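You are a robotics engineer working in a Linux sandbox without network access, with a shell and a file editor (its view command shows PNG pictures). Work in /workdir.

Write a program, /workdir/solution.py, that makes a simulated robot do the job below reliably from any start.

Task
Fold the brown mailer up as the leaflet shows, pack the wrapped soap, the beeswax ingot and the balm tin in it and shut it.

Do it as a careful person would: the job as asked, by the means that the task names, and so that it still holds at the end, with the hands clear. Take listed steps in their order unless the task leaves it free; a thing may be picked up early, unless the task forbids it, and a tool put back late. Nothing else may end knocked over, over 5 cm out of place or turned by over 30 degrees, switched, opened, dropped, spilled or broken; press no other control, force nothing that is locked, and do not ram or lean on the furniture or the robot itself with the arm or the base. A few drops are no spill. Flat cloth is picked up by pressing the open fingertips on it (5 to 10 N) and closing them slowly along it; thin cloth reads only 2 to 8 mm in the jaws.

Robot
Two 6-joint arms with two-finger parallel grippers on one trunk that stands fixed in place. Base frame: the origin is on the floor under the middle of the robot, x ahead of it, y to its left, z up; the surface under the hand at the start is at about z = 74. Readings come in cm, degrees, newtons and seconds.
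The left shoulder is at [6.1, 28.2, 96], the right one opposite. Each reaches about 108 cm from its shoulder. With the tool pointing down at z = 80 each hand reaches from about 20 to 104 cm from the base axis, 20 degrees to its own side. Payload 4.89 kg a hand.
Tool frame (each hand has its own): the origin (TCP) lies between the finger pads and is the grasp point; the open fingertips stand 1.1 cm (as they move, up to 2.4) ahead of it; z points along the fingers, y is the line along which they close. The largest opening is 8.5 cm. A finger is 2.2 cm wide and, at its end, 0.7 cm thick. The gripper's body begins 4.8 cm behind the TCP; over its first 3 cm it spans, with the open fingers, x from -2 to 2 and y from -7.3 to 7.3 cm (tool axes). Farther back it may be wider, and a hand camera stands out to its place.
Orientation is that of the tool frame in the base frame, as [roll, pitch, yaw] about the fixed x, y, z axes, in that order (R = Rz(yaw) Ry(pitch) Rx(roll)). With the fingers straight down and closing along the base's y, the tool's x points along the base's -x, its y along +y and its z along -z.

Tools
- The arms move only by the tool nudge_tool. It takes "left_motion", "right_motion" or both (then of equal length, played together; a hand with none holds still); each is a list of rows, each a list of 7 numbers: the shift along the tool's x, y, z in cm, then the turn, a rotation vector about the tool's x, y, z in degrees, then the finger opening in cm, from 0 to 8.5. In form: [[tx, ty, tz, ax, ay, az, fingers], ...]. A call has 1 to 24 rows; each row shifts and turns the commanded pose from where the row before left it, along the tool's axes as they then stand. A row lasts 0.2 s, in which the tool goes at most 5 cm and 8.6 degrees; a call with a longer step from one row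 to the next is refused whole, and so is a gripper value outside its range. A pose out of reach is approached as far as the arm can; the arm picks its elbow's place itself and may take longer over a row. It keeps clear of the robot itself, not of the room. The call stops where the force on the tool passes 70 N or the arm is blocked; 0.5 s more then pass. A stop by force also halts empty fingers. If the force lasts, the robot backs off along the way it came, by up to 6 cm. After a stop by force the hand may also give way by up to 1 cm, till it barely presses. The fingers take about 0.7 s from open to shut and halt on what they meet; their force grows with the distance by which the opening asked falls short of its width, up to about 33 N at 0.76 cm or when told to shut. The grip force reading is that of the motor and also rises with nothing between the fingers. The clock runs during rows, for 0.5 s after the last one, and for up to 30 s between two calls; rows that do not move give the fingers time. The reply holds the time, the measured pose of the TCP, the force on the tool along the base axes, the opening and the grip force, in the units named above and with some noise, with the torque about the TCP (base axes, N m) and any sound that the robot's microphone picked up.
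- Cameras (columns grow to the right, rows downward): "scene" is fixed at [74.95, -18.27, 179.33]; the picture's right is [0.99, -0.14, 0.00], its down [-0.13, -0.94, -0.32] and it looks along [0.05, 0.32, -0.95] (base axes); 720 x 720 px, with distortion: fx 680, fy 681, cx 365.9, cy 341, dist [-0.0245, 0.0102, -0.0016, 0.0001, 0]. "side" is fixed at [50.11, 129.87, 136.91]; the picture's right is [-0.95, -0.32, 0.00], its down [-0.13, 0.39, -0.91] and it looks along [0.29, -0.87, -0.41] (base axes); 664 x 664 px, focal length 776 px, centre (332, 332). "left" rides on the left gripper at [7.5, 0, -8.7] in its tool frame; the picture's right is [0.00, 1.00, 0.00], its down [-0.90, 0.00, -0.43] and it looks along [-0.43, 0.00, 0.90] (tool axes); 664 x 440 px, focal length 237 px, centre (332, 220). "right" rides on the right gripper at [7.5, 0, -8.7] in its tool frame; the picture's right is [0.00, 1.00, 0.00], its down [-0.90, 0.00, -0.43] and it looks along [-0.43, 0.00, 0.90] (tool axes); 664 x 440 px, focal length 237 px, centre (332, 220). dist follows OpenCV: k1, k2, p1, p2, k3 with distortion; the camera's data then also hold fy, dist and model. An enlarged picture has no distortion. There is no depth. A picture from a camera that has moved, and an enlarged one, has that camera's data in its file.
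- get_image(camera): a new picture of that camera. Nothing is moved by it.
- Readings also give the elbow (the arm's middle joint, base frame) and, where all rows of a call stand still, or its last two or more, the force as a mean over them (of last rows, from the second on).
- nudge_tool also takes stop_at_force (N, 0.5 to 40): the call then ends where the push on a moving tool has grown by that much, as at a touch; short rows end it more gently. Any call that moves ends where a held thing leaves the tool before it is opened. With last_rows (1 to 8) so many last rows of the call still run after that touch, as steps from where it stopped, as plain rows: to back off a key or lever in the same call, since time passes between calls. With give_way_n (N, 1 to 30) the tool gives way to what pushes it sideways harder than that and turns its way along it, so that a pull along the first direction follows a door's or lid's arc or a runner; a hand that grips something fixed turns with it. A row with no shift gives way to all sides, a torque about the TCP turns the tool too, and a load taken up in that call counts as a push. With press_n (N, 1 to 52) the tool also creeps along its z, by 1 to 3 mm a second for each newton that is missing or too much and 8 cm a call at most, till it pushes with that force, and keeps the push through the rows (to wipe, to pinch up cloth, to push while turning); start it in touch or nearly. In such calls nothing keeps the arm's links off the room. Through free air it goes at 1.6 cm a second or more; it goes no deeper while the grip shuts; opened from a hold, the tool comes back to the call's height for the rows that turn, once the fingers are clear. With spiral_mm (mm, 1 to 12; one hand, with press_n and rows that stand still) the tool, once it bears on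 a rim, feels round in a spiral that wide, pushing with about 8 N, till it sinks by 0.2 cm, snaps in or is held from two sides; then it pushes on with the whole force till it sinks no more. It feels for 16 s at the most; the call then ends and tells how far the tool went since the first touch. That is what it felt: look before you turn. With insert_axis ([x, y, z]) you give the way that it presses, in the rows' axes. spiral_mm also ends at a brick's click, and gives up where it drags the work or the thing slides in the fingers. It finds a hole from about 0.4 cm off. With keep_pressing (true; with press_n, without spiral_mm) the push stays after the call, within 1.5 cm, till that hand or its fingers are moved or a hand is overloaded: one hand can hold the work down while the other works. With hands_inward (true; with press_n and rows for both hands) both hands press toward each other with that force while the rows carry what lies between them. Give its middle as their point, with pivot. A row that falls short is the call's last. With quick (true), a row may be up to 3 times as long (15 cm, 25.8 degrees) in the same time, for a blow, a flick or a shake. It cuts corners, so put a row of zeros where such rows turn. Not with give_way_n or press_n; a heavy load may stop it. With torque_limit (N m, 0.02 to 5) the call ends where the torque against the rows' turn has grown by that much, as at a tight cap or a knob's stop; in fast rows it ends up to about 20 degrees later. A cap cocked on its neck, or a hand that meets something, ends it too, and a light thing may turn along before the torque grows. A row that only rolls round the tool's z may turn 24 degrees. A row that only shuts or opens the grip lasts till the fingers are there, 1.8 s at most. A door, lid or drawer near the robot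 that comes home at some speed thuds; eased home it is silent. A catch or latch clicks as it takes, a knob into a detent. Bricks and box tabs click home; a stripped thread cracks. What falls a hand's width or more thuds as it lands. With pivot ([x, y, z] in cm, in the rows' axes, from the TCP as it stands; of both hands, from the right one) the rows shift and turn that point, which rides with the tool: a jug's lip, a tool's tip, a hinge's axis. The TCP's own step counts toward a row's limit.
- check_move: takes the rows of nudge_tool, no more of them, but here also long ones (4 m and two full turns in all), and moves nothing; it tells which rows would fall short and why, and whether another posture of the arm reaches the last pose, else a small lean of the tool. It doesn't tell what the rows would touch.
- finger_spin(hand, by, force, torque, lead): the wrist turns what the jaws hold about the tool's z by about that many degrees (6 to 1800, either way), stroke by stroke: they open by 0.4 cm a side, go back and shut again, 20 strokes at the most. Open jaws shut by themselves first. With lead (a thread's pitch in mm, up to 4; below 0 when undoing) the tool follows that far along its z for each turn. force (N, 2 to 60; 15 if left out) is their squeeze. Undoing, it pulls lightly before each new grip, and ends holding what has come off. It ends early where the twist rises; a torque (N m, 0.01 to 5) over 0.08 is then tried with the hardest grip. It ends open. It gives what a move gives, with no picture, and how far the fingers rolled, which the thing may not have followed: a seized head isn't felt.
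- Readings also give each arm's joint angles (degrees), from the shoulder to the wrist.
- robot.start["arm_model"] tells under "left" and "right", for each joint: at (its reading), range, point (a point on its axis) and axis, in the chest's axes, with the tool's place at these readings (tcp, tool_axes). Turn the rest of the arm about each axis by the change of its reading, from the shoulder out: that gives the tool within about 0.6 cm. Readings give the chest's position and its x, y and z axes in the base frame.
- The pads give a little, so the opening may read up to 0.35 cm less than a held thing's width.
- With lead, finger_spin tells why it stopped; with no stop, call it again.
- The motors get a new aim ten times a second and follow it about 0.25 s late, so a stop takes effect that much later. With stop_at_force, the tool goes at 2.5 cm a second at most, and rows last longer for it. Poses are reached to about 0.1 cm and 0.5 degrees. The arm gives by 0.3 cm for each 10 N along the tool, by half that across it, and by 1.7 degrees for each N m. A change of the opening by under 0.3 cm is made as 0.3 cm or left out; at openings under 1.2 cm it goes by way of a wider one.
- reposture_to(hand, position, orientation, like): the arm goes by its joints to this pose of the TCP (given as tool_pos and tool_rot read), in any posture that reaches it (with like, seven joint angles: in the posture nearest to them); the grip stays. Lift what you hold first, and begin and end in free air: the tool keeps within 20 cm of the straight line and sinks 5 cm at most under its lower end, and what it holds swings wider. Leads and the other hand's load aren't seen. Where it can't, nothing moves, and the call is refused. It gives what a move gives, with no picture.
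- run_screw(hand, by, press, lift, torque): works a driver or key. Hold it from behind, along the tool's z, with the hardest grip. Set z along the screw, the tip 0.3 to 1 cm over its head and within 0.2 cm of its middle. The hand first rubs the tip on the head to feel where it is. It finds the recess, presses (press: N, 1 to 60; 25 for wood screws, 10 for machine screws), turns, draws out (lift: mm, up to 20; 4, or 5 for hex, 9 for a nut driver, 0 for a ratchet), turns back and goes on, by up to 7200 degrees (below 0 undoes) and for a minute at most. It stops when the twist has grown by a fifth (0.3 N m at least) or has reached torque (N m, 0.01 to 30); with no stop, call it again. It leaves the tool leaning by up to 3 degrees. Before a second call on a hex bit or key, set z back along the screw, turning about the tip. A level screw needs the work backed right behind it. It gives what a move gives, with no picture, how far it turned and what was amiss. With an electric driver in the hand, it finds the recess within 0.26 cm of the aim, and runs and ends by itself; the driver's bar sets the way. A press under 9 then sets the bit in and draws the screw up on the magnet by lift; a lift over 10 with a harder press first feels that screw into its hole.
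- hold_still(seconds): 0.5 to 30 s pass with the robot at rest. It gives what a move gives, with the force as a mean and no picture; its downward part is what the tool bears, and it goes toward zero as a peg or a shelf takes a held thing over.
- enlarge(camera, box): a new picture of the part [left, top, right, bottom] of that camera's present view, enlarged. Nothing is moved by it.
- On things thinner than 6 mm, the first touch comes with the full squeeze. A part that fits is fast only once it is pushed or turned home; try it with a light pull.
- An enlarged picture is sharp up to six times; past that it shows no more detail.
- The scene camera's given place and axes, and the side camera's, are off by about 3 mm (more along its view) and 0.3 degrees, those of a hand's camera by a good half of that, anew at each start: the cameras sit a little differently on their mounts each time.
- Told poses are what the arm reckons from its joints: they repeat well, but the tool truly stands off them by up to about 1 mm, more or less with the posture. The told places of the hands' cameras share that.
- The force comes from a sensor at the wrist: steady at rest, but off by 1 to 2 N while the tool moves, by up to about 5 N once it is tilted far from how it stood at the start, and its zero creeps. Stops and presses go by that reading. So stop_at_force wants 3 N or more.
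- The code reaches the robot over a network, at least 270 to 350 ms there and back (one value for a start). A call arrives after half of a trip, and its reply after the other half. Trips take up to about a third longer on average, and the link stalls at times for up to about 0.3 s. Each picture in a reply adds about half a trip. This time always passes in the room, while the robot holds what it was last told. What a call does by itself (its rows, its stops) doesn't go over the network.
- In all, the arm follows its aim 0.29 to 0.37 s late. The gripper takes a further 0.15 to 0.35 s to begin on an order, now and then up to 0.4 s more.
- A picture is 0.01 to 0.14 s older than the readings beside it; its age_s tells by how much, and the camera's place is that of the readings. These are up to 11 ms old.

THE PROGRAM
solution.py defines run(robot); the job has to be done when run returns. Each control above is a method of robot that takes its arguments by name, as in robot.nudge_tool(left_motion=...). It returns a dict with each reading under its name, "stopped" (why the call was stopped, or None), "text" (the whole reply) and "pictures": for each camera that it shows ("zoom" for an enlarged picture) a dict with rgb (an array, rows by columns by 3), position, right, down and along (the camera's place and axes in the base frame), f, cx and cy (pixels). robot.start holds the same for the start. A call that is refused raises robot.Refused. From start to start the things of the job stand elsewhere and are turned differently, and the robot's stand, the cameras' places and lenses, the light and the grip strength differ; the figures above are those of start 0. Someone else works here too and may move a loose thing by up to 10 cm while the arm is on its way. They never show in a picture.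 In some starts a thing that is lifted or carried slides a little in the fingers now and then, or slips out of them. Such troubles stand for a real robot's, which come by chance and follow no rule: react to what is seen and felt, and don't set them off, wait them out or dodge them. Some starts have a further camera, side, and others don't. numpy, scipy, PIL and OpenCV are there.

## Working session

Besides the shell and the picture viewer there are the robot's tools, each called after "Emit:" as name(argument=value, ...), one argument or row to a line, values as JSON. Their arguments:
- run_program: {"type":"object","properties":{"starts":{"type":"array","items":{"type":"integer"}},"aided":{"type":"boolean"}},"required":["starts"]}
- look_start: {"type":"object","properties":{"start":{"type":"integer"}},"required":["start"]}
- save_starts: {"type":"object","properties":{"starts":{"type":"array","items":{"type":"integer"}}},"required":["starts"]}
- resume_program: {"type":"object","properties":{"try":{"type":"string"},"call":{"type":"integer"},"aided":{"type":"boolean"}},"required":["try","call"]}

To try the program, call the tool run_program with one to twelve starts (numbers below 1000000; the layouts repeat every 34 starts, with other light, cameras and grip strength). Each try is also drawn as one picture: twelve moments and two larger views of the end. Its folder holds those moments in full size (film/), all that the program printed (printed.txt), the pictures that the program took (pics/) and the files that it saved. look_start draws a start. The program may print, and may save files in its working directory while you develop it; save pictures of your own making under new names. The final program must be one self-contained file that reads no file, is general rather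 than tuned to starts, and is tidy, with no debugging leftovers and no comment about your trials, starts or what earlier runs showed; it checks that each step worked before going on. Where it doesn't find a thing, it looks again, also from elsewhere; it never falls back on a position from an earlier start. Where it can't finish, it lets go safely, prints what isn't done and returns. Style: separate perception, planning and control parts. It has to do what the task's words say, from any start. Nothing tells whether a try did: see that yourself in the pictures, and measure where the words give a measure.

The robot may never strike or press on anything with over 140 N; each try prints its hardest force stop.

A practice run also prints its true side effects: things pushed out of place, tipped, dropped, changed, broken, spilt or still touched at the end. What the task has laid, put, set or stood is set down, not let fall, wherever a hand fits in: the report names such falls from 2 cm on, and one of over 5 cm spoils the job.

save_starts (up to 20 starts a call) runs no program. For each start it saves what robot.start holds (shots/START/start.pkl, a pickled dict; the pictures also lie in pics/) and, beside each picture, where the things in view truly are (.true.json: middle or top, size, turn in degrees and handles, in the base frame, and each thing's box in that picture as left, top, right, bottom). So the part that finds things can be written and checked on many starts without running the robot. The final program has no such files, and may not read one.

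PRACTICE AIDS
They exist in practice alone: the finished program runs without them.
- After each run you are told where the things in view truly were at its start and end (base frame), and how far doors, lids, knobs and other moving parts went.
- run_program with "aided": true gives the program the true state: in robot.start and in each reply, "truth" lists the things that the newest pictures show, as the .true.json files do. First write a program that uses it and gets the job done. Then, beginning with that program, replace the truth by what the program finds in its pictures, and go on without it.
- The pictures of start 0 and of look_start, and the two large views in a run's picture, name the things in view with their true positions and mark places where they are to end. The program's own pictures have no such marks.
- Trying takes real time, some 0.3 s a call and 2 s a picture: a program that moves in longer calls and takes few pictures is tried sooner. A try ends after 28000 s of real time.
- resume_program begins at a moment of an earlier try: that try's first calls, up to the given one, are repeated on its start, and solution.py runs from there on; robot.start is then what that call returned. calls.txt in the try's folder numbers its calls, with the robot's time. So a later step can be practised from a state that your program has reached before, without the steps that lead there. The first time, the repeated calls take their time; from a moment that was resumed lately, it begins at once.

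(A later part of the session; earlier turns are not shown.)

```bash
cd /workdir; cat pt.py; cat lk.py; cat dry.py
```

```text
import sys,time
exec(open('/workdir/src/a_geom.py').read()); exec(open('/workdir/src/d_see.py').read())
from lk import *
np.set_printoptions(precision=2,suppress=True,linewidth=200)
def short(k): return k if isinstance(k,str) else 'LR'[k[1]>0]+k[0].replace('front ','f').replace('back ','b')
def views(l,cams=('left','right','zoom'),mounts=None):
    return [View(c,pic(l,c),(mounts or {}).get(c,np.zeros(6)),{'left':l['hands'][-1][2],'right':l['hands'][1][2]}.get(c)) for c in cams if c in l['pics']]
def draw(v,model,k=2,screens=()):
    im=cv2.resize(v.picture['rgb'],None,fx=k,fy=k,interpolation=cv2.INTER_CUBIC)
    e=contour(model,v.eye,screens=screens); x,y,ok=v.project(e.points)
    for a,b,f in zip(x[ok],y[ok],e.free[ok]): cv2.circle(im,(int(((a+.5)*k-.5)*16),int(((b+.5)*k-.5)*16)),18,(255,0,0) if f else (0,80,255),-1,cv2.LINE_AA,4)
    return im
RUNS=['046_start29','046_start12','046_start16','046_start7','046_start15','046_start23']
CAMS=('left','right','zoom')
MS=[.18,.18,.18,.18,.18,.18]*2+[.3,.3,.6,.3,.3,.3]
def calib(L,tags=('calibrate0','calibrate1','over cage'),sp=(2,2,5)):
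    ls=[[l for l in L if l['tag']==t][0] for t in tags]; T=np.array(ls[0]['frame'])[[0,1,3]]
    ls=[l for l in ls if np.abs(np.array(l['frame'])[[0,1,3]]-T).max()<.6]
    vs=[v for l in ls for v in views(l)]
    p=fit(lambda p:mailer_model(Frame(p[0],p[1],74,p[2]),{}),np.r_[T,np.zeros(18)],[*sp,*MS],vs,WARM,(1,.8,.4,.2,.12,.12),cameras=CAMS)
    m=dict(zip(CAMS,p[3:].reshape(3,6)))
    for v in vs: v.remount(m[v.camera])
    return p[:3],T,m,vs
HINGES=[n for n in PANELS if n!='floor']
def side(s,fe,be,o=0,t=0,i=0): return {('front ear',s):fe,('back ear',s):be,('outer',s):o,('top',s):t,('inner',s):i}
ST={'placed':{},'back broken':{'back':29},'strip held':{'back':29},'back done':{'back':78},'front done':{'back':78,'front':81},'ears held -1':{'back':78,'front':81}}
ST['ears done -1']=ST['ears held 1']={'back':73,'front':75,**side(-1,84,82)}
ST['ears done 1']=ST['strip held 1']={**ST['ears held 1'],**side(1,84,82)}
ST['strip free 1']={**ST['ears done 1'],('outer',1):42}
ST['over ears']={'back':80,'front':80,**side(-1,84,82),**side(1,105,105,93,55,12)}
ST['half rolled 1']={'back':90,'front':90,**side(-1,78,78),**side(1,90,90,90,60,10)}
ST['rolled 1']=ST['strip held -1']={'back':89,'front':89,**side(-1,77,76),**side(1,90,90,90,91,88)}
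ST['strip free -1']={**ST['rolled 1'],**side(-1,84,84,42)}
ST['half rolled -1']={**ST['rolled 1'],**side(-1,90,90,90,57,11)}
for t in ('rolled -1','slid','wing held 1','packed beeswax ingot'): ST[t]=TRAY
ST['wing done 1']=ST['wing held -1']={**TRAY,('wing',1):88}
ST['wing done -1']={**ST['wing done 1'],('wing',-1):88}
ST['flap done']={**ST['wing done -1'],'flap':55}
ST['tucked']={**ST['wing done -1'],'flap':112,'lid':66,'back':91}
ST['tucked open']={**ST['wing done -1'],'flap':104,'lid':65,'back':91}
ST['shut']={**ST['wing done -1'],'flap':89,'lid':91,'back':91}
def mk(p): return mailer_model(Frame(p[0],p[1],74,p[2]),dict(zip(HINGES,p[3:])))
def track(pose,ang,vs):
    a=np.array([ang.get(h,0) for h in HINGES],float)
    p=fit(mk,np.r_[pose,a],np.r_[.7,.7,2,np.where(a%90==0,1,4)],vs,WARM)
    s=support(mk(p),vs,WARM)
    return p,s
def rectangle(a,b): return np.array([(a,b),(-a,b),(-a,-b),(a,-b)])/2
def circle(d): return np.array([(cos(a),sin(a)) for a in range(0,360,15)])*d/2
def block(outline,z,h): return lambda p:{'b':Slab(rot(UP,p[2]),np.array([p[0],p[1],z]),outline,h)}
G={'balm tin':(circle(5),1.7,np.array([.5,-1,.5])),'beeswax ingot':(rectangle(8,3.2),1.6,np.array([-.7,1.6,-.9])),'wrapped soap':(rectangle(7.4,4.8),1.9,np.array([-1,1.6,-.6]))}
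def shot(n):
    st=pickle.load(open(f'/workdir/shots/{n}/start.pkl','rb')); T={}
    for f in glob.glob(f'/workdir/shots/{n}/pics/*.true.json'):
        j=json.load(open(f)); j=j if isinstance(j,list) else j.get('things',j)
        for t in j: T[t['name']]=t
    return st,T
tp=lambda t:np.array([*t['centre'][:2],t['yaw']])
def dp(p,t,per=360): d=p-tp(t); d[2]=wrap(d[2],per); return d
LAY=json.load(open('/workdir/layouts.json'))
"""loader for recorded looks"""
import pickle,glob,json,os
import numpy as np, cv2
from PIL import Image
def load(run):
    run=glob.glob(f'/workdir/runs/{run}')[0]
    f=glob.glob(run+'/**/looks.pkl',recursive=True)[0]
    L=pickle.load(open(f,'rb'))
    fs=[f for f in sorted(glob.glob(run+'/pics/*.png')) if '/000_' not in f]
    for l in L:
        l['files']={c:fs[i] for c,(i,d) in l['pics'].items()}; l['run']=os.path.basename(run)
    return L
def pic(l,c):
    d=dict(l['pics'][c][1]); d['rgb']=np.array(Image.open(l['files'][c]).convert('RGB')); return d
def sheet(ims,cols,w,out='/workdir/pics/m.png',labels=None):
    ims=[cv2.resize(i,(w,int(i.shape[0]*w/i.shape[1])),interpolation=cv2.INTER_AREA if i.shape[1]>w else cv2.INTER_CUBIC) for i in ims]
    h=max(i.shape[0] for i in ims); rows=(len(ims)+cols-1)//cols
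    W=np.zeros((rows*h,cols*w,3),np.uint8)
    for k,i in enumerate(ims):
        if i.ndim==2: i=np.dstack([i]*3)
        i=np.ascontiguousarray(i)
        if labels: cv2.putText(i,str(labels[k]),(3,14),0,0.45,(255,0,0),1,cv2.LINE_AA)
        W[k//cols*h:k//cols*h+i.shape[0],k%cols*w:k%cols*w+w]=i
    Image.fromarray(W).save(out)
"""dry run: IK on every commanded row"""
import sys,os
exec(open('/workdir/clr.py').read())
for f in ('c_plan','b_ctrl'): exec(open(f'/workdir/src/{f}.py').read())
def log(*a): pass
def short(k): return k
exec(open('/workdir/src/y_steps.py').read())
class Fake:
    def __init__(s):
        s.q={k:ARM[k].at.copy() for k in SIDES}; s.pose={k:Pose(*ARM[k].fk(s.q[k])[:2],8.5) for k in SIDES}; s.start=s.read(); s.tag=''; s.rec=[]; s.rows=0; s.calls=0; s.T={}
    def angles(s): return {}
    def read(s):
        r={'stopped':None,'text':''}
        for k in SIDES:
            p=s.pose[k]; r[HAND[k]+'_tool_pos']=p.p; r[HAND[k]+'_tool_rot']=Rotation.from_matrix(p.R).as_euler('xyz',degrees=True); r[HAND[k]+'_finger_gap']=max(p.gap,0.9)
        return r
    def hold_still(s,seconds): s.rows+=5*seconds
    def nudge_tool(s,**kw):
        n=len(kw.get('left_motion') or kw['right_motion']); s.rows+=n; s.calls+=1
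        for i in range(n):
            for k in SIDES:
                if HAND[k]+'_motion' in kw:
                    r=kw[HAND[k]+'_motion'][i]; p=s.pose[k]
                    s.pose[k]=p=Pose(p.p+p.R@r[:3],p.R@Rotation.from_rotvec(r[3:6],degrees=True).as_matrix(),r[6])
                    s.q[k],e=ARM[k].ik(p.p,p.R,s.q[k]); s.rec.append((s.tag,k,s.q[k].copy(),e,s.gap() if i%3==0 else 99))
        return s.read()
    def caps(s,k):
        x,R,P,A=ARM[k].fk(s.q[k]); z=R[:,2]; n=unit(P[4]-P[3]); c=x-z*24.2; t=unit(c-P[4])
        return [(x-z*12,c-z*3,4.6),(c,P[4]-t*3,4.6),(P[4],P[3]-n*3,4.6),(P[3],P[2],4.8),(P[2]-n*3,P[2]+n*15,6.5),(P[2]+n*13.1,P[1],6.5)]
    def gap(s):
        return min(np.linalg.norm(np.linspace(a,b,10)[:,None]-np.linspace(c,d,10)[None],axis=-1).min()-r-q for a,b,r in s.caps(LEFT) for c,d,q in s.caps(RIGHT))
class DJ(Job):
    def look(s,*a,**k): pass
def dry(y0,x0=60.5):
    r=Fake(); j=DJ(r); j.frame=Frame(x0,y0,74,-90); j.edge=57
    j.go({s:[caging(s,1,4,14)] for s in SIDES},'start')
    j.back_wall(); j.front_wall(); j.ears(LEFT); j.ears(RIGHT); j.go({LEFT:[tip_at((-24,-6,14),leaning())]})
    for s in (RIGHT,LEFT): j.side_wall(s,s==RIGHT); j.roll_over(s,s==RIGHT)
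    j.slide(LEFT,Frame(69.5,min(y0,24),74,-90)); j.go({RIGHT:[packing(23,-4,14,3)]}); j.wing(RIGHT); j.free_wall(LEFT); j.wing(LEFT); j.flap(); j.tuck()
    print('y0',y0,'rows',r.rows,'calls',r.calls)
    from itertools import groupby
    for tag,g in groupby(r.rec,lambda t:t[0]):
        g=list(g)
        for k in SIDES:
            Q=np.array([t[2] for t in g if t[1]==k])
            if not len(Q): continue
            e=max(t[3] for t in g if t[1]==k); gap=min(t[4] for t in g)
            bad=[]
            if Q[:,0].max()>46: bad.append(f'pan {Q[:,0].max():.1f}')
            if np.abs(Q[:,2]).max()>146: bad.append(f'elbow {np.abs(Q[:,2]).max():.0f}')
            if Q[:,3].max()>265: bad.append(f'q4 {Q[:,3].max():.0f}')
            if np.abs(Q[:,5]).max()>165: bad.append(f'roll {np.abs(Q[:,5]).max():.0f}')
            if np.abs(np.sin(np.radians(Q[:,4]))).min()<0.25: bad.append('wrist sing')
            if e>0.1: bad.append(f'err {e:.1f}')
            if gap<3: bad.append(f'arms {gap:.1f}')
            if bad: print('  ',tag,HAND[k],bad)
if __name__=='__main__':
    for y0 in map(float,sys.argv[1:]): dry(y0)
```

View /workdir/start0/pics/000_scene.png

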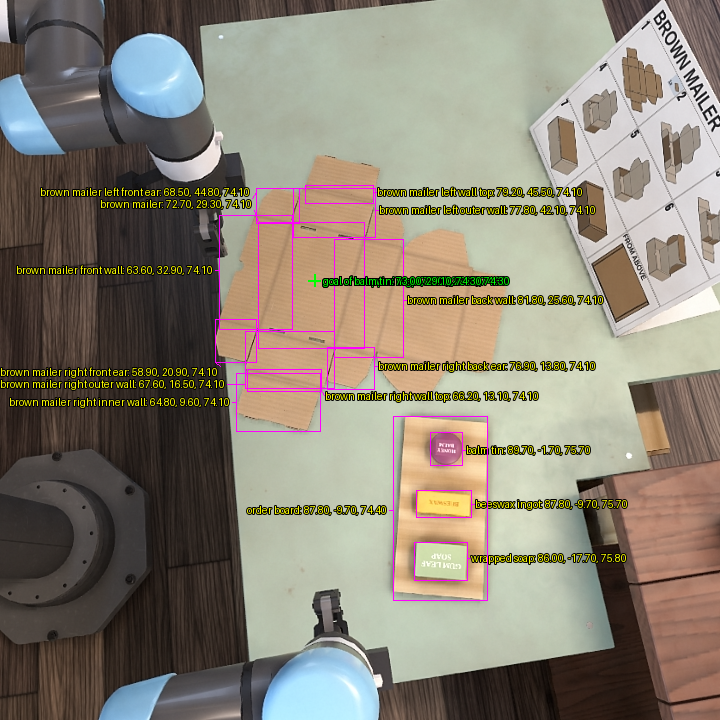

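```bash
cd /workdir; ls runs | tail -20; ./lg 046_start29 +1 190 | head -230; cat kin.py; cat lg
```

```text
037_start33
038_start33
039_start33
040_start33
041_start33
042_start33
043_start33
044_start33
045_start12
045_start16
045_start19
045_start25
045_start29
045_start4
046_start12
046_start15
046_start16
046_start23
046_start29
046_start7
/workdir/runs/046_start29
[1] aside t=2.3 | l [ 4.35 -35.34 14.01] F[-0.2 0.1 0.7] g0.0/31 p-42 | r [57.61 29.56 14.03] F[-0.1 -0.6 0.2] g0.0/32 p11
[4] LOOK aside (75.77 39.47 -140.5 t0) 
[5] calibrate t=7.0 | l [ -3.5 -16.44 22.04] F[-0.6 -0.6 0.3] g8.53/0 p-23 | r [19.43 11.37 22.06] F[ 1. -0.5 0.1] g8.53/0 p35
[8] LOOK calibrate0 (75.76 39.46 -140.6 t0) 
[9] calibrate t=12.5 | l [ -3.5 -16.45 22.05] F[-0.4 0.5 0.2] g8.53/0 p-24 | r [19.39 11.41 22.02] F[ 0.7 0.2 -0.1] g8.53/0 p35
[12] LOOK calibrate1 (75.76 39.46 -140.6 t0) 
[13] check_move every row is in reach
[14] check_move every row is in reach
[15] to cage t=18.9 | l [-17.58 -8.75 5.94] F[ 0.3 -0.3 0.5] g0.0/32 p-21 | r [17.53 8.88 6. ] F[ 0.4 -0. 0. ] g0.0/34 p37
[18] LOOK over cage (75.76 39.46 -140.6 t0) 
[19] t=21.8 | l [-17.58 -8.75 1.53] F[-0.4 -0.5 0.1] g0.0/32 p-21 | r [17.49 8.82 1.56] F[ 0.2 -0.2 0.6] g0.0/35 p37
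[20] cage t=24.5 | l [-16.76 -7.9 0.01] F[-2.7 -2.5 5.9] g0.0/32 p-20 | r [16.59 7.85 -0.05] F[2.7 2.5 5.1] g0.0/34 p38
[21] carry 2 t=30.4 | l [ -3.17 -17.97 0.02] F[-4.1 1.5 6.8] g0.0/31 p-25 | r [20.34 10.13 -0.04] F[ 1.3 -2.7 6.1] g0.0/35 p36
[22] t=35.2 | l [ 12.04 -21.72 -0.25] F[-0.6 0.1 0.3] g0.0/32 p-25 | r [21.1 13.8 -0.05] F[ 1. -3.2 5.9] g0.0/34 p34
[23] uncage t=37.9 | l [-20.37 -11.63 14.06] F[ 0.6 -0.1 0.1] g0.0/32 p-31 | r [20.45 11.58 14.04] F[ 0.1 -0.8 -0.4] g0.0/35 p30
[26] LOOK placed (60.62 31.99 -90.2 t0) 
[27] to seesaw t=45.0 | l [-11.93 27.67 2.52] F[ 0.8 -0.2 -1.1] g0.0/32 p-26 | r [ 3.05 -10.72 1.61] F[ 0.2 -1.1 1. ] g0.0/34 p48
[28] seesaw t=47.7 | r [ 3.03 -10.68 -0.89] F[ 0.4 -0.6 2.2] g0.0/34 p48
[29] under t=49.5 | l [-6.96 27.58 2.52] F[ 1. -0.3 -1.8] g0.0/32 p-23
[30] let down t=51.8 | r [ 2.99 -10.65 1.36] F[ 0.6 -0.6 0. ] g0.0/35 p48
[31] t=53.2 | r [ 3. -10.66 3.01] F[ 0.6 -1. 0.8] g0.0/35 p48
[33] LOOK flap on finger (60.54 32.00 -90.2 t9) front=-2
[34] to hold t=56.3 | r [2.07 0.93 1.76] F[ 0.3 -0.4 -0.8] g8.53/0 p47
[35] hold t=58.4 | r [1.98 0.97 0.47] F[ 4.3 -3.9 17.9] g8.55/2 p47
[38] LOOK flap lifted (60.60 31.96 -90.5 t0) back=8 front=-2 lid=6
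[39] break back t=65.3 | l [-6.91 25.91 9.07] F[ 1.6 -0.9 -1.6] g0.0/32 p-23 | r [1.92 0.93 0.47] F[ 2.2 -2.2 18.9] g8.55/1 p47
[40] t=66.6 | r [2.01 0.85 2.92] F[ 0.3 -0.5 -0.6] g8.53/0 p47
[43] LOOK back broken (60.58 31.96 -90.3 t0) back=30 front=-2
[44] to hold t=72.4 | r [20.05 1.09 1.76] F[ 0.4 -1. 0.7] g6.99/0 p30
[45] hold t=74.8 | r [20.04 1.23 0.45] F[ 2. -4.3 27.8] g7.28/12 p30
[48] LOOK strip held (60.50 31.93 -90.5 t0) back=30
[49] fold back t=82.4 | l [-7.08 0.1 20.57] F[ 1.4 0.8 -1.3] g0.0/32 p-24 | r [19.99 1.36 0.44] F[ 4.1 -4.5 28.1] g7.28/12 p30
[50] t=86.3 | l [-1.05 -2.82 7.38] F[0.3 4.1 1.8] g0.0/32 p-11 | r [19.99 1.36 0.44] F[ 3.6 -4.5 28.2] g7.28/12 p30
[51] t=94.1 | r [19.99 1.35 0.44] F[ 3.8 -4.5 28.3] g7.28/12 p30
[52] ease t=100.0 | l [-6.98 8.81 21.38] F[ 1. -0.4 -1.5] g0.0/32 p-27 | r [19.99 1.38 0.44] F[ 2.7 -4.8 28.5] g7.28/12 p30
[53] t=101.4 | l [-6.96 10.45 21.11] F[ 1.2 -0.5 -1.5] g0.0/32 p-27 | r [19.99 1.38 0.44] F[ 2.1 -5. 28.3] g7.28/12 p30
[54] away t=102.9 stopped in row 4 (right hand): the held thing left the tool; the commanded pose is now the measured one | l [-17.53 12.05 21.02] F[ 2. 0. -1.4] g0.0/32 p-34 | r [20.04 1.26
[55] t=104.2 | l [-21.05 12.56 21.07] F[ 0.5 -0.4 -1. ] g0.0/32 p-36 | r [19.91 1.23 8.02] F[ 0.2 -1.2 0.3] g6.99/0 p30
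[58] LOOK back done (60.50 31.91 -90.0 t0) back=79
[59] before front t=111.7 | l [-22.03 -1.94 14. ] F[ 0.8 -0.4 -0.3] g0.0/32 p-39 | r [ 8.28 -13.97 3.94] F[ 1.7 -2.2 1.6] g0.0/35 p46
[60] t=113.4 | l [-22.04 -1.95 14. ] F[ 0.7 -0.3 -0.5] g0.0/32 p-39 | r [ 7.02 -14.25 -3.63] F[ 1. -2.5 1.4] g0.0/35 p48
[61] to hold t=115.8 | l [-4.44 1.01 1.95] F[ 1.3 0.1 -0.5] g0.0/32 p-27
[62] hold t=117.9 | l [-4.48 1.05 0.61] F[ 6.1 -7.4 33.2] g0.0/32 p-27
[63] break front t=121.0 | l [-4.49 1.07 0.61] F[ 5.7 -6.9 33.6] g0.0/32 p-27 | r [ 7.01 -11.08 2.88] F[ 1.3 -4.8 -2.9] g0.0/35 p45
[66] LOOK front broken (60.60 31.96 -90.5 t0) back=78 front=46
[67] fold front 147 t=126.9 | l [-4.48 1.04 0.61] F[ 6.7 -1.8 32.3] g0.0/32 p-27 | r [ 6.96 -2.81 4.22] F[ 0.6 -10. 4.6] g0.0/35 p40
[68] t=134.8 | l [-4.5 1.07 0.61] F[ 6.1 -0.9 32.2] g0.0/32 p-27 | r [ 6.93 -2.73 4.23] F[-0. -8.4 4.3] g0.0/35 p40
[69] ease t=139.2 | l [-4.51 1.06 0.61] F[ 5.6 -1.4 32.7] g0.0/32 p-27 | r [ 7. -8.99 4.87] F[ 1.8 -2.9 1.5] g0.0/35 p44
[70] t=141.6 | l [-20. -1.97 11.98] F[ 1.1 0.1 -0.7] g0.0/32 p-37 | r [ 18.93 -11.9 16.74] F[ 1.3 -2.7 1.2] g0.0/34 p36
[73] LOOK front done (60.73 32.00 -89.7 t0) 
[74] out t=145.6 | l [-24.02 -9. 9.97] F[ 0.2 -0. -0.3] g0.0/32 p-53
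[75] to hold t=150.9 | r [1.98 0.02 1.7 ] F[ 0.5 -0.4 0.5] g8.53/0 p46
[76] hold t=153.2 | r [1.97 0.02 0.33] F[ 6.4 -4.8 26.1] g8.55/1 p46
[79] LOOK ears held -1 (60.72 32.00 -89.8 t0) back=78 front=82
[80] to front ear t=158.5 | l [-13.92 -9.07 3.02] F[ 0.4 -0.7 -0.2] g0.0/32 p-55 | r [1.95 0.05 0.33] F[ 6. -4. 25.9] g8.55/1 p46
[81] fold ear t=163.2 | l [-6.88 -3.67 3.7 ] F[ 1. 0.3 -0.6] g0.0/32 p-32 | r [1.93 0.06 0.33] F[ 4.4 -3.6 25.5] g8.55/1 p46
[82] t=170.1 | r [1.92 0.07 0.33] F[ 4.1 -3.4 25.4] g8.55/2 p46
[83] ease t=173.1 | l [-20.09 -3.08 6.78] F[ 1.6 -0.4 -0.9] g0.0/32 p-48 | r [1.91 0.07 0.33] F[ 5.6 -3.1 25.7] g8.55/1 p46
[84] to back ear t=177.1 | l [-13.84 9.13 3.1 ] F[ 1.8 -0.1 -1.4] g0.0/32 p-26 | r [1.9 0.08 0.34] F[ 3.4 -2.9 24.9] g8.55/1 p46
[85] fold ear t=183.0 | l [-8.27 2.82 3.86] F[-1. -0.5 -0.2] g0.0/32 p-36 | r [1.89 0.08 0.34] F[ 3.4 -2.7 25.3] g8.55/0 p46
[86] t=184.6 | l [-6.78 3.88 3.75] F[-0. -0.7 -0.2] g0.0/32 p-35 | r [1.89 0.08 0.34] F[ 3.2 -2.7 25.1] g8.55/2 p46
[87] t=191.5 | r [1.89 0.09 0.34] F[ 3.3 -2.4 25.2] g8.55/1 p46
[88] ease t=194.8 | l [-20.51 3.16 6.77] F[ 1.4 -0. -1. ] g0.0/32 p-45 | r [1.89 0.1 0.33] F[ 3.6 -2.4 25.5] g8.55/1 p46
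[89] out t=196.6 | l [-23.98 -8.93 9.93] F[ 0.5 -0. -0.9] g0.0/32 p-53 | r [1.89 0.1 0.34] F[ 2.7 -1.8 24.7] g8.55/1 p46
[92] LOOK ears done -1 (60.80 32.06 -89.5 t0) Lbear=83 Lfear=85 back=74 front=76
[93] lift t=199.9 | r [ 1.98 -0.03 12. ] F[ 0.1 -0.9 -0.3] g8.53/0 p46
[94] out t=202.8 | r [23.98 -9.06 10.06] F[ 0.6 -1.6 1.5] g0.0/31 p25
[95] to hold t=207.1 | l [-1.95 -0.01 1.72] F[-0.6 0.6 1.2] g8.53/0 p-6
[96] hold t=209.4 | l [-1.94 0.02 0.36] F[-0.6 -6.9 37.9] g8.55/2 p-6
[99] LOOK ears held 1 (60.78 32.06 -89.7 t0) Lbear=83 Lfear=85 back=74 front=76
[100] to front ear t=214.7 | l [-1.94 0.05 0.36] F[-0.6 -6.4 37.6] g8.55/2 p-6 | r [13.81 -9.1 3.1 ] F[ 1.4 -2.6 1.8] g0.0/31 p37
[101] fold ear t=219.3 | l [-1.94 0.06 0.36] F[-0.4 -5.7 37.1] g8.55/2 p-6 | r [ 6.76 -3.6 3.76] F[ 2.8 -2.6 3.1] g0.0/30 p28
[102] t=226.2 | l [-1.94 0.08 0.36] F[-0.6 -5.8 37.5] g8.55/2 p-6 | r [ 6.77 -3.62 3.79] F[ 2.3 -2.7 3.6] g0.0/31 p28
[103] ease t=229.3 | l [-1.96 0.1 0.39] F[-1.5 -6. 37.3] g8.55/2 p-6 | r [20.03 -2.91 6.85] F[ 1.1 -2.9 1.8] g0.0/30 p20
[104] to back ear t=233.4 | l [-1.96 0.11 0.39] F[-0.3 -4.9 37.2] g8.55/2 p-6 | r [13.81 9.11 3.09] F[ 1.6 -3.2 2.9] g0.0/30 p20
[105] fold ear t=240.2 | l [-1.96 0.13 0.39] F[-0.7 -4.2 36.9] g8.55/2 p-6 | r [8.18 2.9 3.83] F[ 2.6 -3.9 2.6] g0.0/31 p31
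[106] t=241.8 | l [-1.96 0.13 0.39] F[-0.3 -4.2 36.9] g8.55/2 p-6 | r [6.78 3.88 3.66] F[ 2.6 -3.5 1.6] g0.0/31 p33
[107] t=248.7 | l [-1.97 0.14 0.42] F[-0.7 -4. 37. ] g8.61/3 p-6 | r [6.77 3.88 3.67] F[ 2.4 -3.8 1.4] g0.0/31 p33
[108] ease t=251.9 | l [-1.97 0.15 0.42] F[-0.9 -4.2 36.9] g8.61/2 p-6 | r [20.36 3.19 6.69] F[ 1.2 -3.6 1.4] g0.0/31 p19
[109] out t=254.1 | l [-1.97 0.15 0.42] F[-0.3 -3.5 36.4] g8.61/2 p-6 | r [23.9 -8.93 9.93] F[ 0.9 -1.6 1.9] g0.0/31 p25
[112] LOOK ears done 1 (60.88 32.06 -89.7 t0) Lbear=83 Lfear=85 Rbear=83 Rfear=84 back=73 front=75
[113] lift t=257.5 | l [-1.99 -0.07 12.06] F[-0.4 0.3 -0.4] g8.53/0 p-6
[114] t=259.9 | l [-23.98 -5.97 14.08] F[-0.8 0.6 0.5] g0.0/31 p-31
[115] out t=262.1 | r [25.89 -5.96 11.96] F[ 0.9 -1.9 1.1] g0.0/30 p22
[116] to hold t=265.1 | l [-3.45 0.01 1.61] F[-0.1 -0.6 0.9] g7.05/0 p-7
[117] hold t=268.3 | l [-3.56 0.12 0.21] F[-3.2 -6.8 44.9] g7.44/21 p-8
[120] LOOK strip held 1 (60.90 32.07 -89.5 t0) Lbear=83 Lfear=85 Rbear=83 Rfear=84 back=73 front=75
[121] under strip t=273.4 | l [-3.54 0.14 0.2 ] F[-3.1 -6.9 44.8] g7.44/22 p-8 | r [22.8 -5.45 -2.24] F[ 1.9 -3.6 1.9] g0.0/31 p20
[122] lift strip t=277.9 | l [-3.53 0.14 0.2 ] F[-2.5 -6.3 44.5] g7.44/22 p-8 | r [10.78 -4.87 12.45] F[ 2.1 -1.9 1.1] g0.0/31 p36
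[123] ease strip t=280.5 | l [-3.52 0.15 0.2 ] F[-2.4 -6.1 44.7] g7.44/20 p-8 | r [22.74 -4.86 8.05] F[ 1.2 -2.8 1.6] g0.0/31 p21
[126] LOOK strip free 1 (60.92 32.06 -89.7 t0) Lbear=83 Lfear=85 Rbear=83 Rfear=84 Router=41 back=73 front=75
[127] roll t=288.1 | l [-3.51 0.13 0.2 ] F[-2.2 -5.4 44.2] g7.44/21 p-8 | r [11.16 2.26 10.37] F[ 2.6 -1.1 2.7] g8.55/0 p38
[128] t=290.6 | l [-3.51 0.14 0.2 ] F[-1.7 -5.4 44.3] g7.44/21 p-8 | r [9.03 2.1 8.23] F[ 1.9 -1.1 2.4] g8.55/0 p40
[129] holder to ears t=292.0 stopped in row 3 (left hand): the held thing left the tool; the commanded pose is now the measured one | l [-3.5 -0. 7. ] F[-0.4 0.8 -0.1] g6.92/0 p-7
[130] t=297.9 | l [-15.5 -2.56 11.22] F[ 1.7 -0.6 -1.1] g8.53/0 p-42
[131] t=300.5 | l [-9.36 -0.01 8.69] F[ 1.1 0.1 -1. ] g8.48/0 p-38
[134] LOOK over ears (60.97 32.53 -89.7 t0) Lbear=83 Lfear=84 Rbear=106 Rfear=105 Rinner=11 Router=94 Rtop=55
[135] press t=306.4 | l [-9.44 0.04 7.21] F[ 1.3 0.2 11. ] g5.64/0 p-39
[138] LOOK half rolled 1 (60.97 32.53 -89.7 t0) Lbear=78 Lfear=79 Rbear=90 Rfear=90 Rinner=10 Router=90 Rtop=60
[139] roll in t=314.2 stopped in row 23 (right hand): the held thing left the tool; the commanded pose is now the measured one | l [-9.44 0. 7.32] F[ 1.9 -0.4 4.2] g5.64/0 p-39 | r [8.69 1.5
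[140] t=315.5 | l [-9.45 0.08 7.35] F[1.6 0.1 6. ] g5.59/0 p-39 | r [8.72 1.52 2.81] F[ 0.2 -0. 1.3] g3.51/0 p46
[141] squeeze t=318.0 | l [-9.48 0.09 7.36] F[1.5 0.3 6.4] g5.59/0 p-39 | r [9.95 1.43 2.26] F[-1.9 -0.1 -0.9] g0.91/41 p45
[144] LOOK squeezed 1 (60.97 32.63 -89.7 t0) Lbear=78 Lfear=81 Rbear=90 Rfear=90 Rinner=111 Router=90 Rtop=69
[145] ease t=323.9 | l [-9.38 0.07 7.36] F[ 1.4 -0.3 6.3] g5.59/0 p-39 | r [10.01 1.43 1.97] F[ 0.4 -0.2 -0.5] g0.91/4 p45
[146] seat t=326.2 stopped in row 5 (right hand): the held thing left the tool; the commanded pose is now the measured one | r [9.96 1.41 1.21] F[ 0.6 -1. 0.6] g0.91/4 p45
[147] t=328.2 | r [9.91 1.5 1.04] F[ 2. -3.9 16.7] g0.91/5 p45 ['heard: click, click']
[148] ease t=330.6 | r [10. 1.51 1.92] F[-0.3 -0.5 -0.6] g1.04/1 p45
[149] seat t=333.9 | r [9.91 1.51 0.87] F[ 5.7 -2.9 34.4] g1.12/4 p45
[150] away t=336.5 | l [-17.45 0.07 11.32] F[ 1.5 -0.2 -1.1] g5.59/0 p-45 | r [19.94 -6.06 14.01] F[ 0.1 -0.6 -0.2] g4.0/0 p40
[153] LOOK rolled 1 (61.17 32.57 -89.7 t0) Lbear=75 Lfear=79 Rfear=90 Rinner=89 Router=90 Rtop=90
[154] out t=342.2 | l [-26.12 -6.02 12.47] F[ 0.3 0.2 -0.6] g0.0/32 p-52
[155] to hold t=345.5 | r [ 2.98 -0.05 1.49] F[ 0.4 -0.3 0.4] g6.03/0 p44
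[156] hold t=348.6 | r [ 2.95 -0.04 0.21] F[ 7.9 -8. 30.3] g6.16/10 p44
[159] LOOK strip held -1 (61.19 32.58 -89.8 t0) Lbear=75 Lfear=79 Rbear=90 Rfear=90 Rinner=89 Router=90 Rtop=90 back=89 front=89
[160] under strip t=354.2 | l [-22.91 -5.57 -1.75] F[ 0.7 0.3 -1.1] g0.0/32 p-54 | r [ 2.95 -0.02 0.21] F[ 5.3 -5.6 29.5] g6.16/11 p44
[161] lift strip t=358.7 | l [-10.88 -4.89 12.94] F[-0.3 -0.2 -0.2] g0.0/32 p-32 | r [ 2.93 -0.01 0.21] F[ 4.3 -4.9 29.5] g6.16/10 p44
[162] ease strip t=361.4 | l [-22.9 -4.94 8.48] F[ 0.8 -0.3 -1.3] g0.0/32 p-51 | r [ 2.92 -0.01 0.21] F[ 5.1 -5.2 29.2] g6.16/10 p44
[165] LOOK strip free -1 (61.21 32.60 -89.7 t0) Lfear=85 Rbear=90 Rfear=90 Rinner=89 Router=90 Rtop=90 back=87 front=88
[166] roll t=368.8 | l [-11.31 2.2 10.74] F[-2.4 0.8 1.2] g8.55/0 p-29 | r [ 2.93 -0.01 0.21] F[ 3.5 -4.3 29.3] g6.16/11 p44
[167] t=371.3 | l [-9.2 2.06 8.61] F[-1.4 0.6 0.9] g8.55/0 p-25 | r [ 2.93 -0. 0.21] F[ 3.5 -3.8 29.2] g6.16/11 p44
[168] holder away t=372.8 stopped in row 3 (right hand): the held thing left the tool; the commanded pose is now the measured one | r [ 2.97 -0.05 9.14] F[ 0.8 -0.9 -0.6] g5.93/0 p44
[169] t=376.1 | r [18. -4.03 12.97] F[-0. -0.7 -0.4] g4.99/0 p40
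[172] LOOK half rolled -1 (61.20 32.19 -90.0 t0) Lbear=90 Lfear=90 Linner=10 Louter=90 Ltop=56 Rfear=90 Rtop=90 back=88
[173] roll in t=383.5 | l [-8.79 1.47 3.27] F[ 0.9 -0. 3.1] g3.72/1 p-16
[174] squeeze t=385.9 | l [-10.07 1.46 3.05] F[0.2 0.6 7.8] g0.91/36 p-18
[177] LOOK squeezed -1 (61.30 32.20 -90.0 t1) Lbear=90 Lfear=90 Linner=109 Louter=90 Ltop=71 Rfear=90 Rtop=90 back=88 front=88
[178] ease t=390.9 | l [-9.99 1.41 2.46] F[-0.6 0.2 -0.2] g0.96/2 p-18
[179] seat t=393.5 | l [-10.08 1.48 1.02] F[-0.6 -0.5 10.9] g0.96/1 p-18 ['heard: click, click']
[180] ease t=395.8 | l [-10.04 1.43 2.47] F[-0.5 0.2 0. ] g1.04/0 p-18
[181] seat t=399.1 | l [-10.09 1.35 0.83] F[-0.1 -2.5 34.6] g1.04/0 p-17
[182] away t=401.9 | l [-20.1 -6.11 14.56] F[-0.8 0.9 -0.1] g4.03/0 p-30 | r [25.58 -4.02 17.06] F[ 0.1 -0.5 -0.4] g4.99/0 p35
[185] LOOK rolled -1 (60.43 32.40 -93.6 t0) Lbear=90 Lfear=90 Linner=86 Louter=90 Ltop=93 Rfear=90 Rinner=90 Router=90 Rtop=89
[186] pinch wall t=407.6 | l [-10.09 -2.59 4.98] F[0.4 0.7 0.6] g0.96/43 p-21
[187] slide t=411.3 | l [-10.08 -2.59 5.01] F[-1. 0.7 1. ] g0.96/42 p-6
[188] free wall t=414.6 | l [-16.11 -4.54 13.98] F[0. 0.2 1.2] g3.25/0 p-14
[189] t=416.6 | l [-26.2 -6.04 18.52] F[ 0.9 0.3 -0.2] g0.0/35 p-32
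[192] LOOK slid (69.57 24.06 -89.7 t0) Lfear=90 Louter=90 Ltop=92 Rbear=90 Rfear=90 Rinner=90 Router=90 Rtop=89 front=89
[193] beside box t=420.1 | r [23.03 -3.03 13.41] F[ 0.2 -0.5 -0.4] g7.2/0 p28
[195] LOOK goods wrapped soap (69.57 24.07 -89.7 t0) Lfear=90 Louter=90 Ltop=92 Rbear=90 Rfear=90 Rinner=90 Router=90 Rtop=89
[196] check_move every row is in reach
[197] to item 20 82.0 t=426.1 | r [24.56 19.53 6.25] F[ 1. -1.6 0.5] g7.2/0 p13
[198] LOOK near wrapped soap (69.57 24.07 -89.7 t0) Lfear=90 Linner=87 Louter=90 Ltop=92 Rbear=90 Rinner=90 Router=90 Rtop=89
[199] around t=428.4 | r [24.57 19.55 2.29] F[ 0.6 -1.5 1.1] g7.2/0 p13
[200] feel t=430.7 TOUCH | r [24.57 19.53 1.24] F[ 1. -1.9 2.4] g7.2/0 p13
[201] grip -0.04 t=433.7 | r [24.59 19.54 1.46] F[ 0.2 -1.4 0.7] g4.81/42 p13
[202] lift t=435.3 | r [24.58 19.52 4.71] F[ 0.4 -1.1 -0.4] g4.81/43 p13
[203] carry t=439.3 | r [23.05 -2.07 4.83] F[-0.1 -0.5 -1.4] g4.81/42 p28
[204] carry in t=443.1 | r [-2.17 0.33 2.32] F[-0.1 -0.6 -1.3] g4.81/43 p42
[205] set down t=445.7 TOUCH | r [-2.18 0.34 0.87] F[ 0.2 -0.4 -0.2] g4.81/43 p42
[206] release t=448.0 | r [-2.16 0.27 3.53] F[ 0.3 -0.5 -1.4] g5.59/0 p42
[207] beside t=450.6 | r [1.71 0.26 0.94] F[ 0.2 -0.4 -0.5] g0.0/34 p40
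[208] push t=453.7 | r [-1.91 0.26 0.92] F[ 1. -0.5 -0.5] g0.0/33 p42
[209] off t=455.4 | r [-0.9 0.29 3.32] F[ 0.1 -0.8 -1. ] g0.0/34 p42
[210] out t=457.7 | r [ 0.05 -1.11 13.35] F[ 0.2 -0.6 -0.7] g8.53/0 p42
[213] LOOK packed wrapped soap (69.60 24.07 -89.6 t0) Linner=87 Ltop=92 Rfear=90 Rinner=90 Rtop=89 back=89 front=89
 [('wrapped soap', array([-5.53, 0.34, 1.2 ]), -180.0, 0), ('beeswax ingot', array([23.46, 11.42, 1.7 ]), -98.0, 0), ('balm tin', array([22.19, 3.33, 1.7 ]), -98.0, 0)]
[214] beside box t=462.5 | r [23.04 -3.08 13.39] F[ 0.1 -0.5 -0.5] g7.33/0 p28
[216] LOOK goods balm tin (69.57 24.07 -89.7 t0) Lfear=90 Louter=90 Ltop=92 Rbear=90 Rfear=90 Rinner=90 Router=90 Rtop=89
[217] check_move every row is in reach
[218] to item 20 0 t=465.6 | r [22.21 3.35 6.27] F[ 0.2 -0.6 -0.4] g7.33/0 p26
[219] LOOK near balm tin (69.59 24.07 -89.9 t0) Ltop=92 Rbear=90 Rfear=90 Rinner=90 Router=90 Rtop=89 back=89
[220] around t=467.9 | r [22.21 3.37 2.29] F[-0.3 -1. -0.5] g7.33/0 p26
[221] feel t=470.1 TOUCH | r [22.21 3.42 1.21] F[ 0.5 -0.5 0.8] g7.33/0 p26
[222] grip -0.05 t=473.1 | r [22.21 3.29 1.56] F[ 0.5 -0.3 -0.8] g4.89/42 p26
[223] lift t=474.7 | r [22.23 3.28 4.8 ] F[-0. -0.3 -1.4] g4.89/42 p26
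[224] carry t=476.2 | r [23.04 -2.09 4.87] F[ 0.2 -0.2 -1. ] g4.89/43 p28
[225] carry in t=479.7 | r [2.25 1.26 2.28] F[ 0.1 -0.3 -1. ] g4.89/43 p40
[226] set down t=482.2 TOUCH | r [2.24 1.31 0.95] F[ 0.6 -1.1 0.8] g4.89/42 p40
[227] release t=484.2 | r [2.27 1.2 3.57] F[ 0.4 -0.4 -1.2] g5.85/0 p40
[228] beside t=486.9 | r [-1.67 1.19 0.96] F[ 0.6 -0.4 -0.3] g0.0/34 p42
[229] push t=490.0 | r [1.81 1.21 1. ] F[-0.5 -0.6 -0.4] g0.0/34 p40
[230] off t=491.6 | r [0.85 1.21 3.35] F[ 0.8 -1.1 -0.9] g0.0/34 p41
[231] out t=494.0 | r [ 0.07 -1.2 13.38] F[ 0.7 -0.3 -1.2] g8.53/0 p42
[234] LOOK packed balm tin (69.60 24.07 -89.6 t0) Linner=87 Ltop=92 Rfear=90 Rinner=90 Rtop=89 back=89 front=89
 [('wrapped soap', array([-5.53, 0.34, 1.2 ]), -180.0, 0), ('beeswax ingot', array([23.46, 11.42, 1.7 ]), -98.0, 0), ('balm tin', array([5.38, 1.76, 1.1 ]), -93.0, 0)]
[235] beside box t=498.1 | r [23.14 -3.16 13.41] F[ 0.9 -0.8 -0.7] g5.64/0 p28
[237] LOOK goods beeswax ingot (69.57 24.07 -89.7 t0) Lfear=90 Louter=90 Ltop=92 Rbear=90 Rfear=90 Rinner=90 Router=90 Rtop=89
[238] check_move every row is in reach
[239] to item 20 82.0 t=503.9 | r [23.5 11.35 6.36] F[ 0.7 -1.5 0.9] g5.64/0 p15
[240] LOOK near beeswax ingot (69.57 24.07 -89.7 t0) Lfear=90 Louter=90 Ltop=92 Rbear=90 Rfear=90 Rinner=90 Router=90 Rtop=89
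[241] around t=506.1 | r [23.5 11.34 2.35] F[ 0.5 -1.2 1. ] g5.64/0 p15
[242] feel t=508.5 TOUCH | r [23.54 11.36 1.23] F[ 1.1 -2. 1.3] g5.64/0 p15
[243] grip -0.05 t=510.8 | r [23.57 11.35 1.56] F[ 0.6 -1.4 0.9] g3.2/43 p15
[244] lift t=512.5 | r [23.58 11.32 4.74] F[ 0.7 -1.2 0.1] g3.2/43 p15
[245] carry t=516.4 | r [23.15 -2.1 4.87] F[ 0.5 -0.6 -0.9] g3.2/43 p28
[246] carry in t=520.0 | r [0.13 0.08 2.37] F[ 0.2 -0.6 -0.7] g3.2/43 p41
[247] set down t=522.6 TOUCH | r [0.13 0.08 0.96] F[ 0.3 -0.7 0.9] g3.2/43 p41
[248] release t=524.9 | r [0.13 0.06 3.54] F[ 0.6 -0.6 -0.6] g4.08/0 p41
[249] out t=527.2 | r [ 0.17 -1.27 13.37] F[ 0.4 -0.5 -1.2] g8.53/0 p42
[252] LOOK packed beeswax ingot (69.60 24.07 -89.6 t0) Linner=87 Ltop=92 Rfear=90 Rinner=90 Rtop=89 back=89 front=89
 [('wrapped soap', array([-5.63, 0.34, 1.2 ]), -180.0, 0), ('beeswax ingot', array([0.17, 0.3 , 1.1 ]), -180.0, 0), ('balm tin', array([5.38, 1.76, 1.1 ]), -93.0, 0)]
[253] t=531.3 | r [23.18 -4.29 14.32] F[ 0.2 -0.5 -0.2] g3.04/0 p29
[254] pinch wall t=535.7 | l [-10.09 -2.53 5.01] F[-0.6 1.1 2.2] g0.96/43 p-6
[255] press t=537.4 | l [-10.1 -2.51 5. ] F[-0.6 -2.3 20.7] g0.96/42 p-6
[258] LOOK wing held 1 (69.60 24.15 -89.5 t0) Lbear=90 Lfear=90 Linner=88 Louter=90 Ltop=92 Rtop=89 back=89 front=89
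[259] behind wing t=545.9 | l [-10.02 -2.47 4.97] F[-1.1 -3.5 22.1] g0.96/43 p-6 | r [13.02 8.94 13.51] F[ 2. -3.7 2.2] g0.0/34 p12
[260] fold wing t=551.8 | l [-10.03 -2.44 4.98] F[-1.6 -2. 20.2] g0.96/43 p-6 | r [ 7.64 4.65 13.65] F[ 4.7 -3.8 2.7] g4.45/0 p17
[261] t=555.6 | l [-10.02 -2.42 4.97] F[-0.9 -1.8 20.8] g0.96/43 p-6 | r [ 5.72 5.37 13.62] F[ 2.9 -3.7 2.1] g2.55/0 p18
[262] t=563.5 | l [-10.03 -2.42 4.95] F[-1.1 0.5 18.5] g0.96/43 p-6 | r [ 5.7 5.38 13.61] F[ 2.5 -3.7 2. ] g2.55/1 p18
[263] ease wing t=567.4 | l [-10.03 -2.42 4.94] F[-1.6 1.4 19.2] g0.96/43 p-6 | r [18.07 4.97 15.63] F[ 1.7 -3.8 2.2] g5.2/0 p9
[266] LOOK wing done 1 (69.71 24.20 -89.3 t0) Lbear=90 Lfear=90 Linner=88 Louter=90 Ltop=93 Rtop=89 Rwing=88 back=90 front=90
[267] free wall t=572.4 | l [-16.11 -4.53 14.04] F[-0.5 0.2 0.4] g3.25/0 p-14 | r [18.13 4.8 15.63] F[ 1.9 -4.4 1.9] g5.2/0 p9
[268] pinch wall t=578.3 | r [10.04 -2.69 4.49] F[ 0.6 -0.8 -0.4] g3.28/0 p38
[269] t=580.6 | r [10.05 -2.65 4.4 ] F[ 0.3 -0.7 -0.6] g0.96/43 p38
[270] press t=582.2 | r [10.02 -2.63 4.4 ] F[ 2.4 -0.3 12.8] g0.96/43 p38
[273] LOOK wing held -1 (69.70 24.20 -89.0 t0) Lfear=90 Ltop=92 Rbear=90 Rfear=90 Rinner=91 Router=90 Rtop=89 Rwing=88 back=90 front=90
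[274] behind wing t=589.8 | l [-13.04 9.19 14.02] F[ 1.6 0.3 -1.8] g0.0/32 p-25 | r [10.02 -2.67 4.39] F[ 1. -0.4 13. ] g0.96/43 p38
[275] fold wing t=595.7 | l [-7.58 4.77 14.24] F[-1.1 -0.1 -0.6] g4.37/0 p-22 | r [10.03 -2.68 4.38] F[ 2.4 -1.3 13. ] g0.96/43 p38
[276] t=597.8 | l [-5.77 5.51 14.14] F[-0.4 -0.7 -0.4] g2.55/1 p-21 | r [10.02 -2.68 4.39] F[ 1.8 -1. 13.1] g0.96/43 p38
[277] t=605.6 | r [10.02 -2.67 4.38] F[ 1.9 -1.3 13. ] g0.96/43 p38
[278] ease wing t=609.7 | l [-18.17 5.14 16.19] F[ 1.7 0.1 -1.8] g5.07/0 p-30 | r [10.01 -2.67 4.38] F[ 2.7 -1.8 13.2] g0.96/43 p38
[281] LOOK wing done -1 (69.79 24.18 -89.3 t0) Ltop=91 Lwing=88 Rbear=90 Rfear=90 Rinner=91 Router=90 Rtop=89 Rwing=88 back=90 front=90
[282] pinch flap t=616.6 | l [-2.19 6.76 22.6 ] F[ 0.5 0.3 -0.1] g0.29/37 p-6 | r [10. -2.7 4.38] F[ 1.4 -1.2 12.9] g0.96/43 p38
[283] fold flap t=621.7 | l [-2.15 4.08 19.55] F[ 0.7 -0.8 1.4] g0.31/38 p-9 | r [ 9.92 -2.6 4.41] F[-1.3 2.2 12.6] g0.96/42 p38
[284] t=629.5 | r [ 9.91 -2.63 4.43] F[-1.1 1.5 13.2] g0.96/42 p38
[285] ease flap t=633.8 | l [-4.62 -0.63 25.36] F[-0.1 0.9 0.1] g2.99/0 p-12 | r [ 9.95 -2.64 4.38] F[-0.5 2.3 12.1] g0.96/43 p38
[288] LOOK flap done (69.82 24.25 -89.2 t0) Lwing=88 Rbear=90 Rfear=90 Rinner=91 Router=90 Rtop=89 Rwing=88 back=89 flap=56 front=90
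[289] free wall t=638.5 | r [16.02 -4.7 13.41] F[ 0.3 -0.7 -1.1] g3.25/0 p35
[290] backstop t=642.5 | r [7.07 7.31 4.99] F[ 2. -2.9 2.4] g0.0/34 p17
[291] to flap t=645.4 | l [ 0.69 6.2 23.7 ] F[-0.7 0.4 1.4] g4.81/0 p3 | r [7.08 7.3 4.99] F[ 2.1 -3.8 2.1] g0.0/34 p17
[292] tuck t=651.2 | l [ 0.81 -2.36 12.4 ] F[-1.5 -2.2 3.6] g4.84/2 p4 | r [7.06 7.29 5. ] F[ 2.4 -3.2 2. ] g0.0/35 p17
[293] t=654.5 | l [ 0.8 -3.22 9.43] F[-2.2 -3.6 6.7] g4.97/4 p4 | r [7.06 7.3 5.02] F[ 2.2 -2.2 2.6] g0.0/35 p17
[296] LOOK tucked (69.80 24.25 -90.5 t0) Lwing=89 Rbear=90 Rfear=90 Rinner=91 Router=90 Rtop=88 Rwing=89 back=91 flap=109 front=90 lid=65
[297] open t=658.7 | l [ 0.94 -5.86 9.47] F[-0.7 0.6 0.9] g8.53/0 p4 | r [6.89 7.46 4.99] F[ 2. -4. 2.4] g0.0/34 p17
[300] LOOK tucked open (69.71 24.28 -90.7 t0) Lwing=89 Rbear=90 Rfear=90 Rinner=91 Router=90 Rtop=88 Rwing=89 back=91 flap=104 front=89 lid=65
[301] shut t=663.2 | l [ 0.94 -6.6 6.59] F[-1.5 1.6 1.2] g8.53/0 p4 | r [6.88 7.58 4.99] F[ 2. -3.6 2.2] g0.0/35 p17
[302] home t=665.8 | l [ 0.99 -6.52 5.21] F[-0.6 0.3 4.3] g8.53/0 p4 | r [6.88 7.57 5. ] F[ 1.9 -3.7 2.2] g0.0/34 p17
[303] t=673.7 | l [ 0.99 -6.52 5.21] F[-0.4 0.4 4.4] g8.53/0 p4 | r [6.88 7.57 5. ] F[ 2.1 -3.8 2.5] g0.0/35 p17
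[304] clear t=676.0 | l [-17.05 -6.56 16.17] F[0.2 0. 0.9] g8.53/0 p-18 | r [20.82 7.58 15.03] F[ 1.4 -4.5 2.5] g0.0/35 p8
import numpy as np, pickle
from scipy.spatial.transform import Rotation as Rot
np.set_printoptions(precision=1, suppress=True, linewidth=200)
def rotm(a,deg):
    a=np.asarray(a,float); t=np.radians(deg); K=np.array([[0,-a[2],a[1]],[a[2],0,-a[0]],[-a[1],a[0],0]])
    return np.eye(3)+np.sin(t)*K+(1-np.cos(t))*K@K
class Arm:
    def __init__(s,start,h):
        m=start['arm_model'][h]; k=[0,1,3,4,5,6]
        C=np.array(start['chest axes'],float).T; o=np.array(start['chest position'],float)
        s.at=np.array(m['at'])[k]; s.ax=[C@np.array(m['axis'][i])/np.linalg.norm(m['axis'][i]) for i in k]; s.pt=[o+C@m['point'][i] for i in k]
        s.tcp=o+C@m['tcp']; s.R=C@np.array(m['tool_axes']).T; s.rng=np.array(m['range'])[k]
        u,_,vt=np.linalg.svd(s.R); s.R=u@vt
    def fk(s,q):
        R=np.eye(3); t=np.zeros(3); P=[];A=[]
        for a,p,d in zip(s.ax,s.pt,q-s.at):
            P.append(R@p+t); A.append(R@a)
            Q=rotm(a,d); t=t+R@(p-Q@p); R=R@Q
        return R@s.tcp+t,R@s.R,np.array(P),np.array(A)
    def ik(s,p,Rt,q,it=60):
        q=np.array(q,float)
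        for _ in range(it):
            x,R,P,A=s.fk(q); e=np.r_[p-x,20*Rot.from_matrix(Rt@R.T).as_rotvec()]
            if np.linalg.norm(e)<0.01: break
            J=np.vstack([np.cross(A,x-P).T,20*A.T]); d=J.T@np.linalg.solve(J@J.T+0.5*np.eye(6),e)
            d=np.degrees(d); q+=d*min(1,12/np.abs(d).max())
        return q,np.linalg.norm(e)
def load(n): return pickle.load(open(f'/workdir/shots/{n}/start.pkl','rb'))
#!/bin/bash
for r in /workdir/runs/$1*; do echo $r; find $r -name log.txt | xargs tail -n ${2:-+1} | sed 's/ rt=[0-9.]*//; s/brown mailer //g; s/  */ /g' | cut -c1-${3:-220}; done
```

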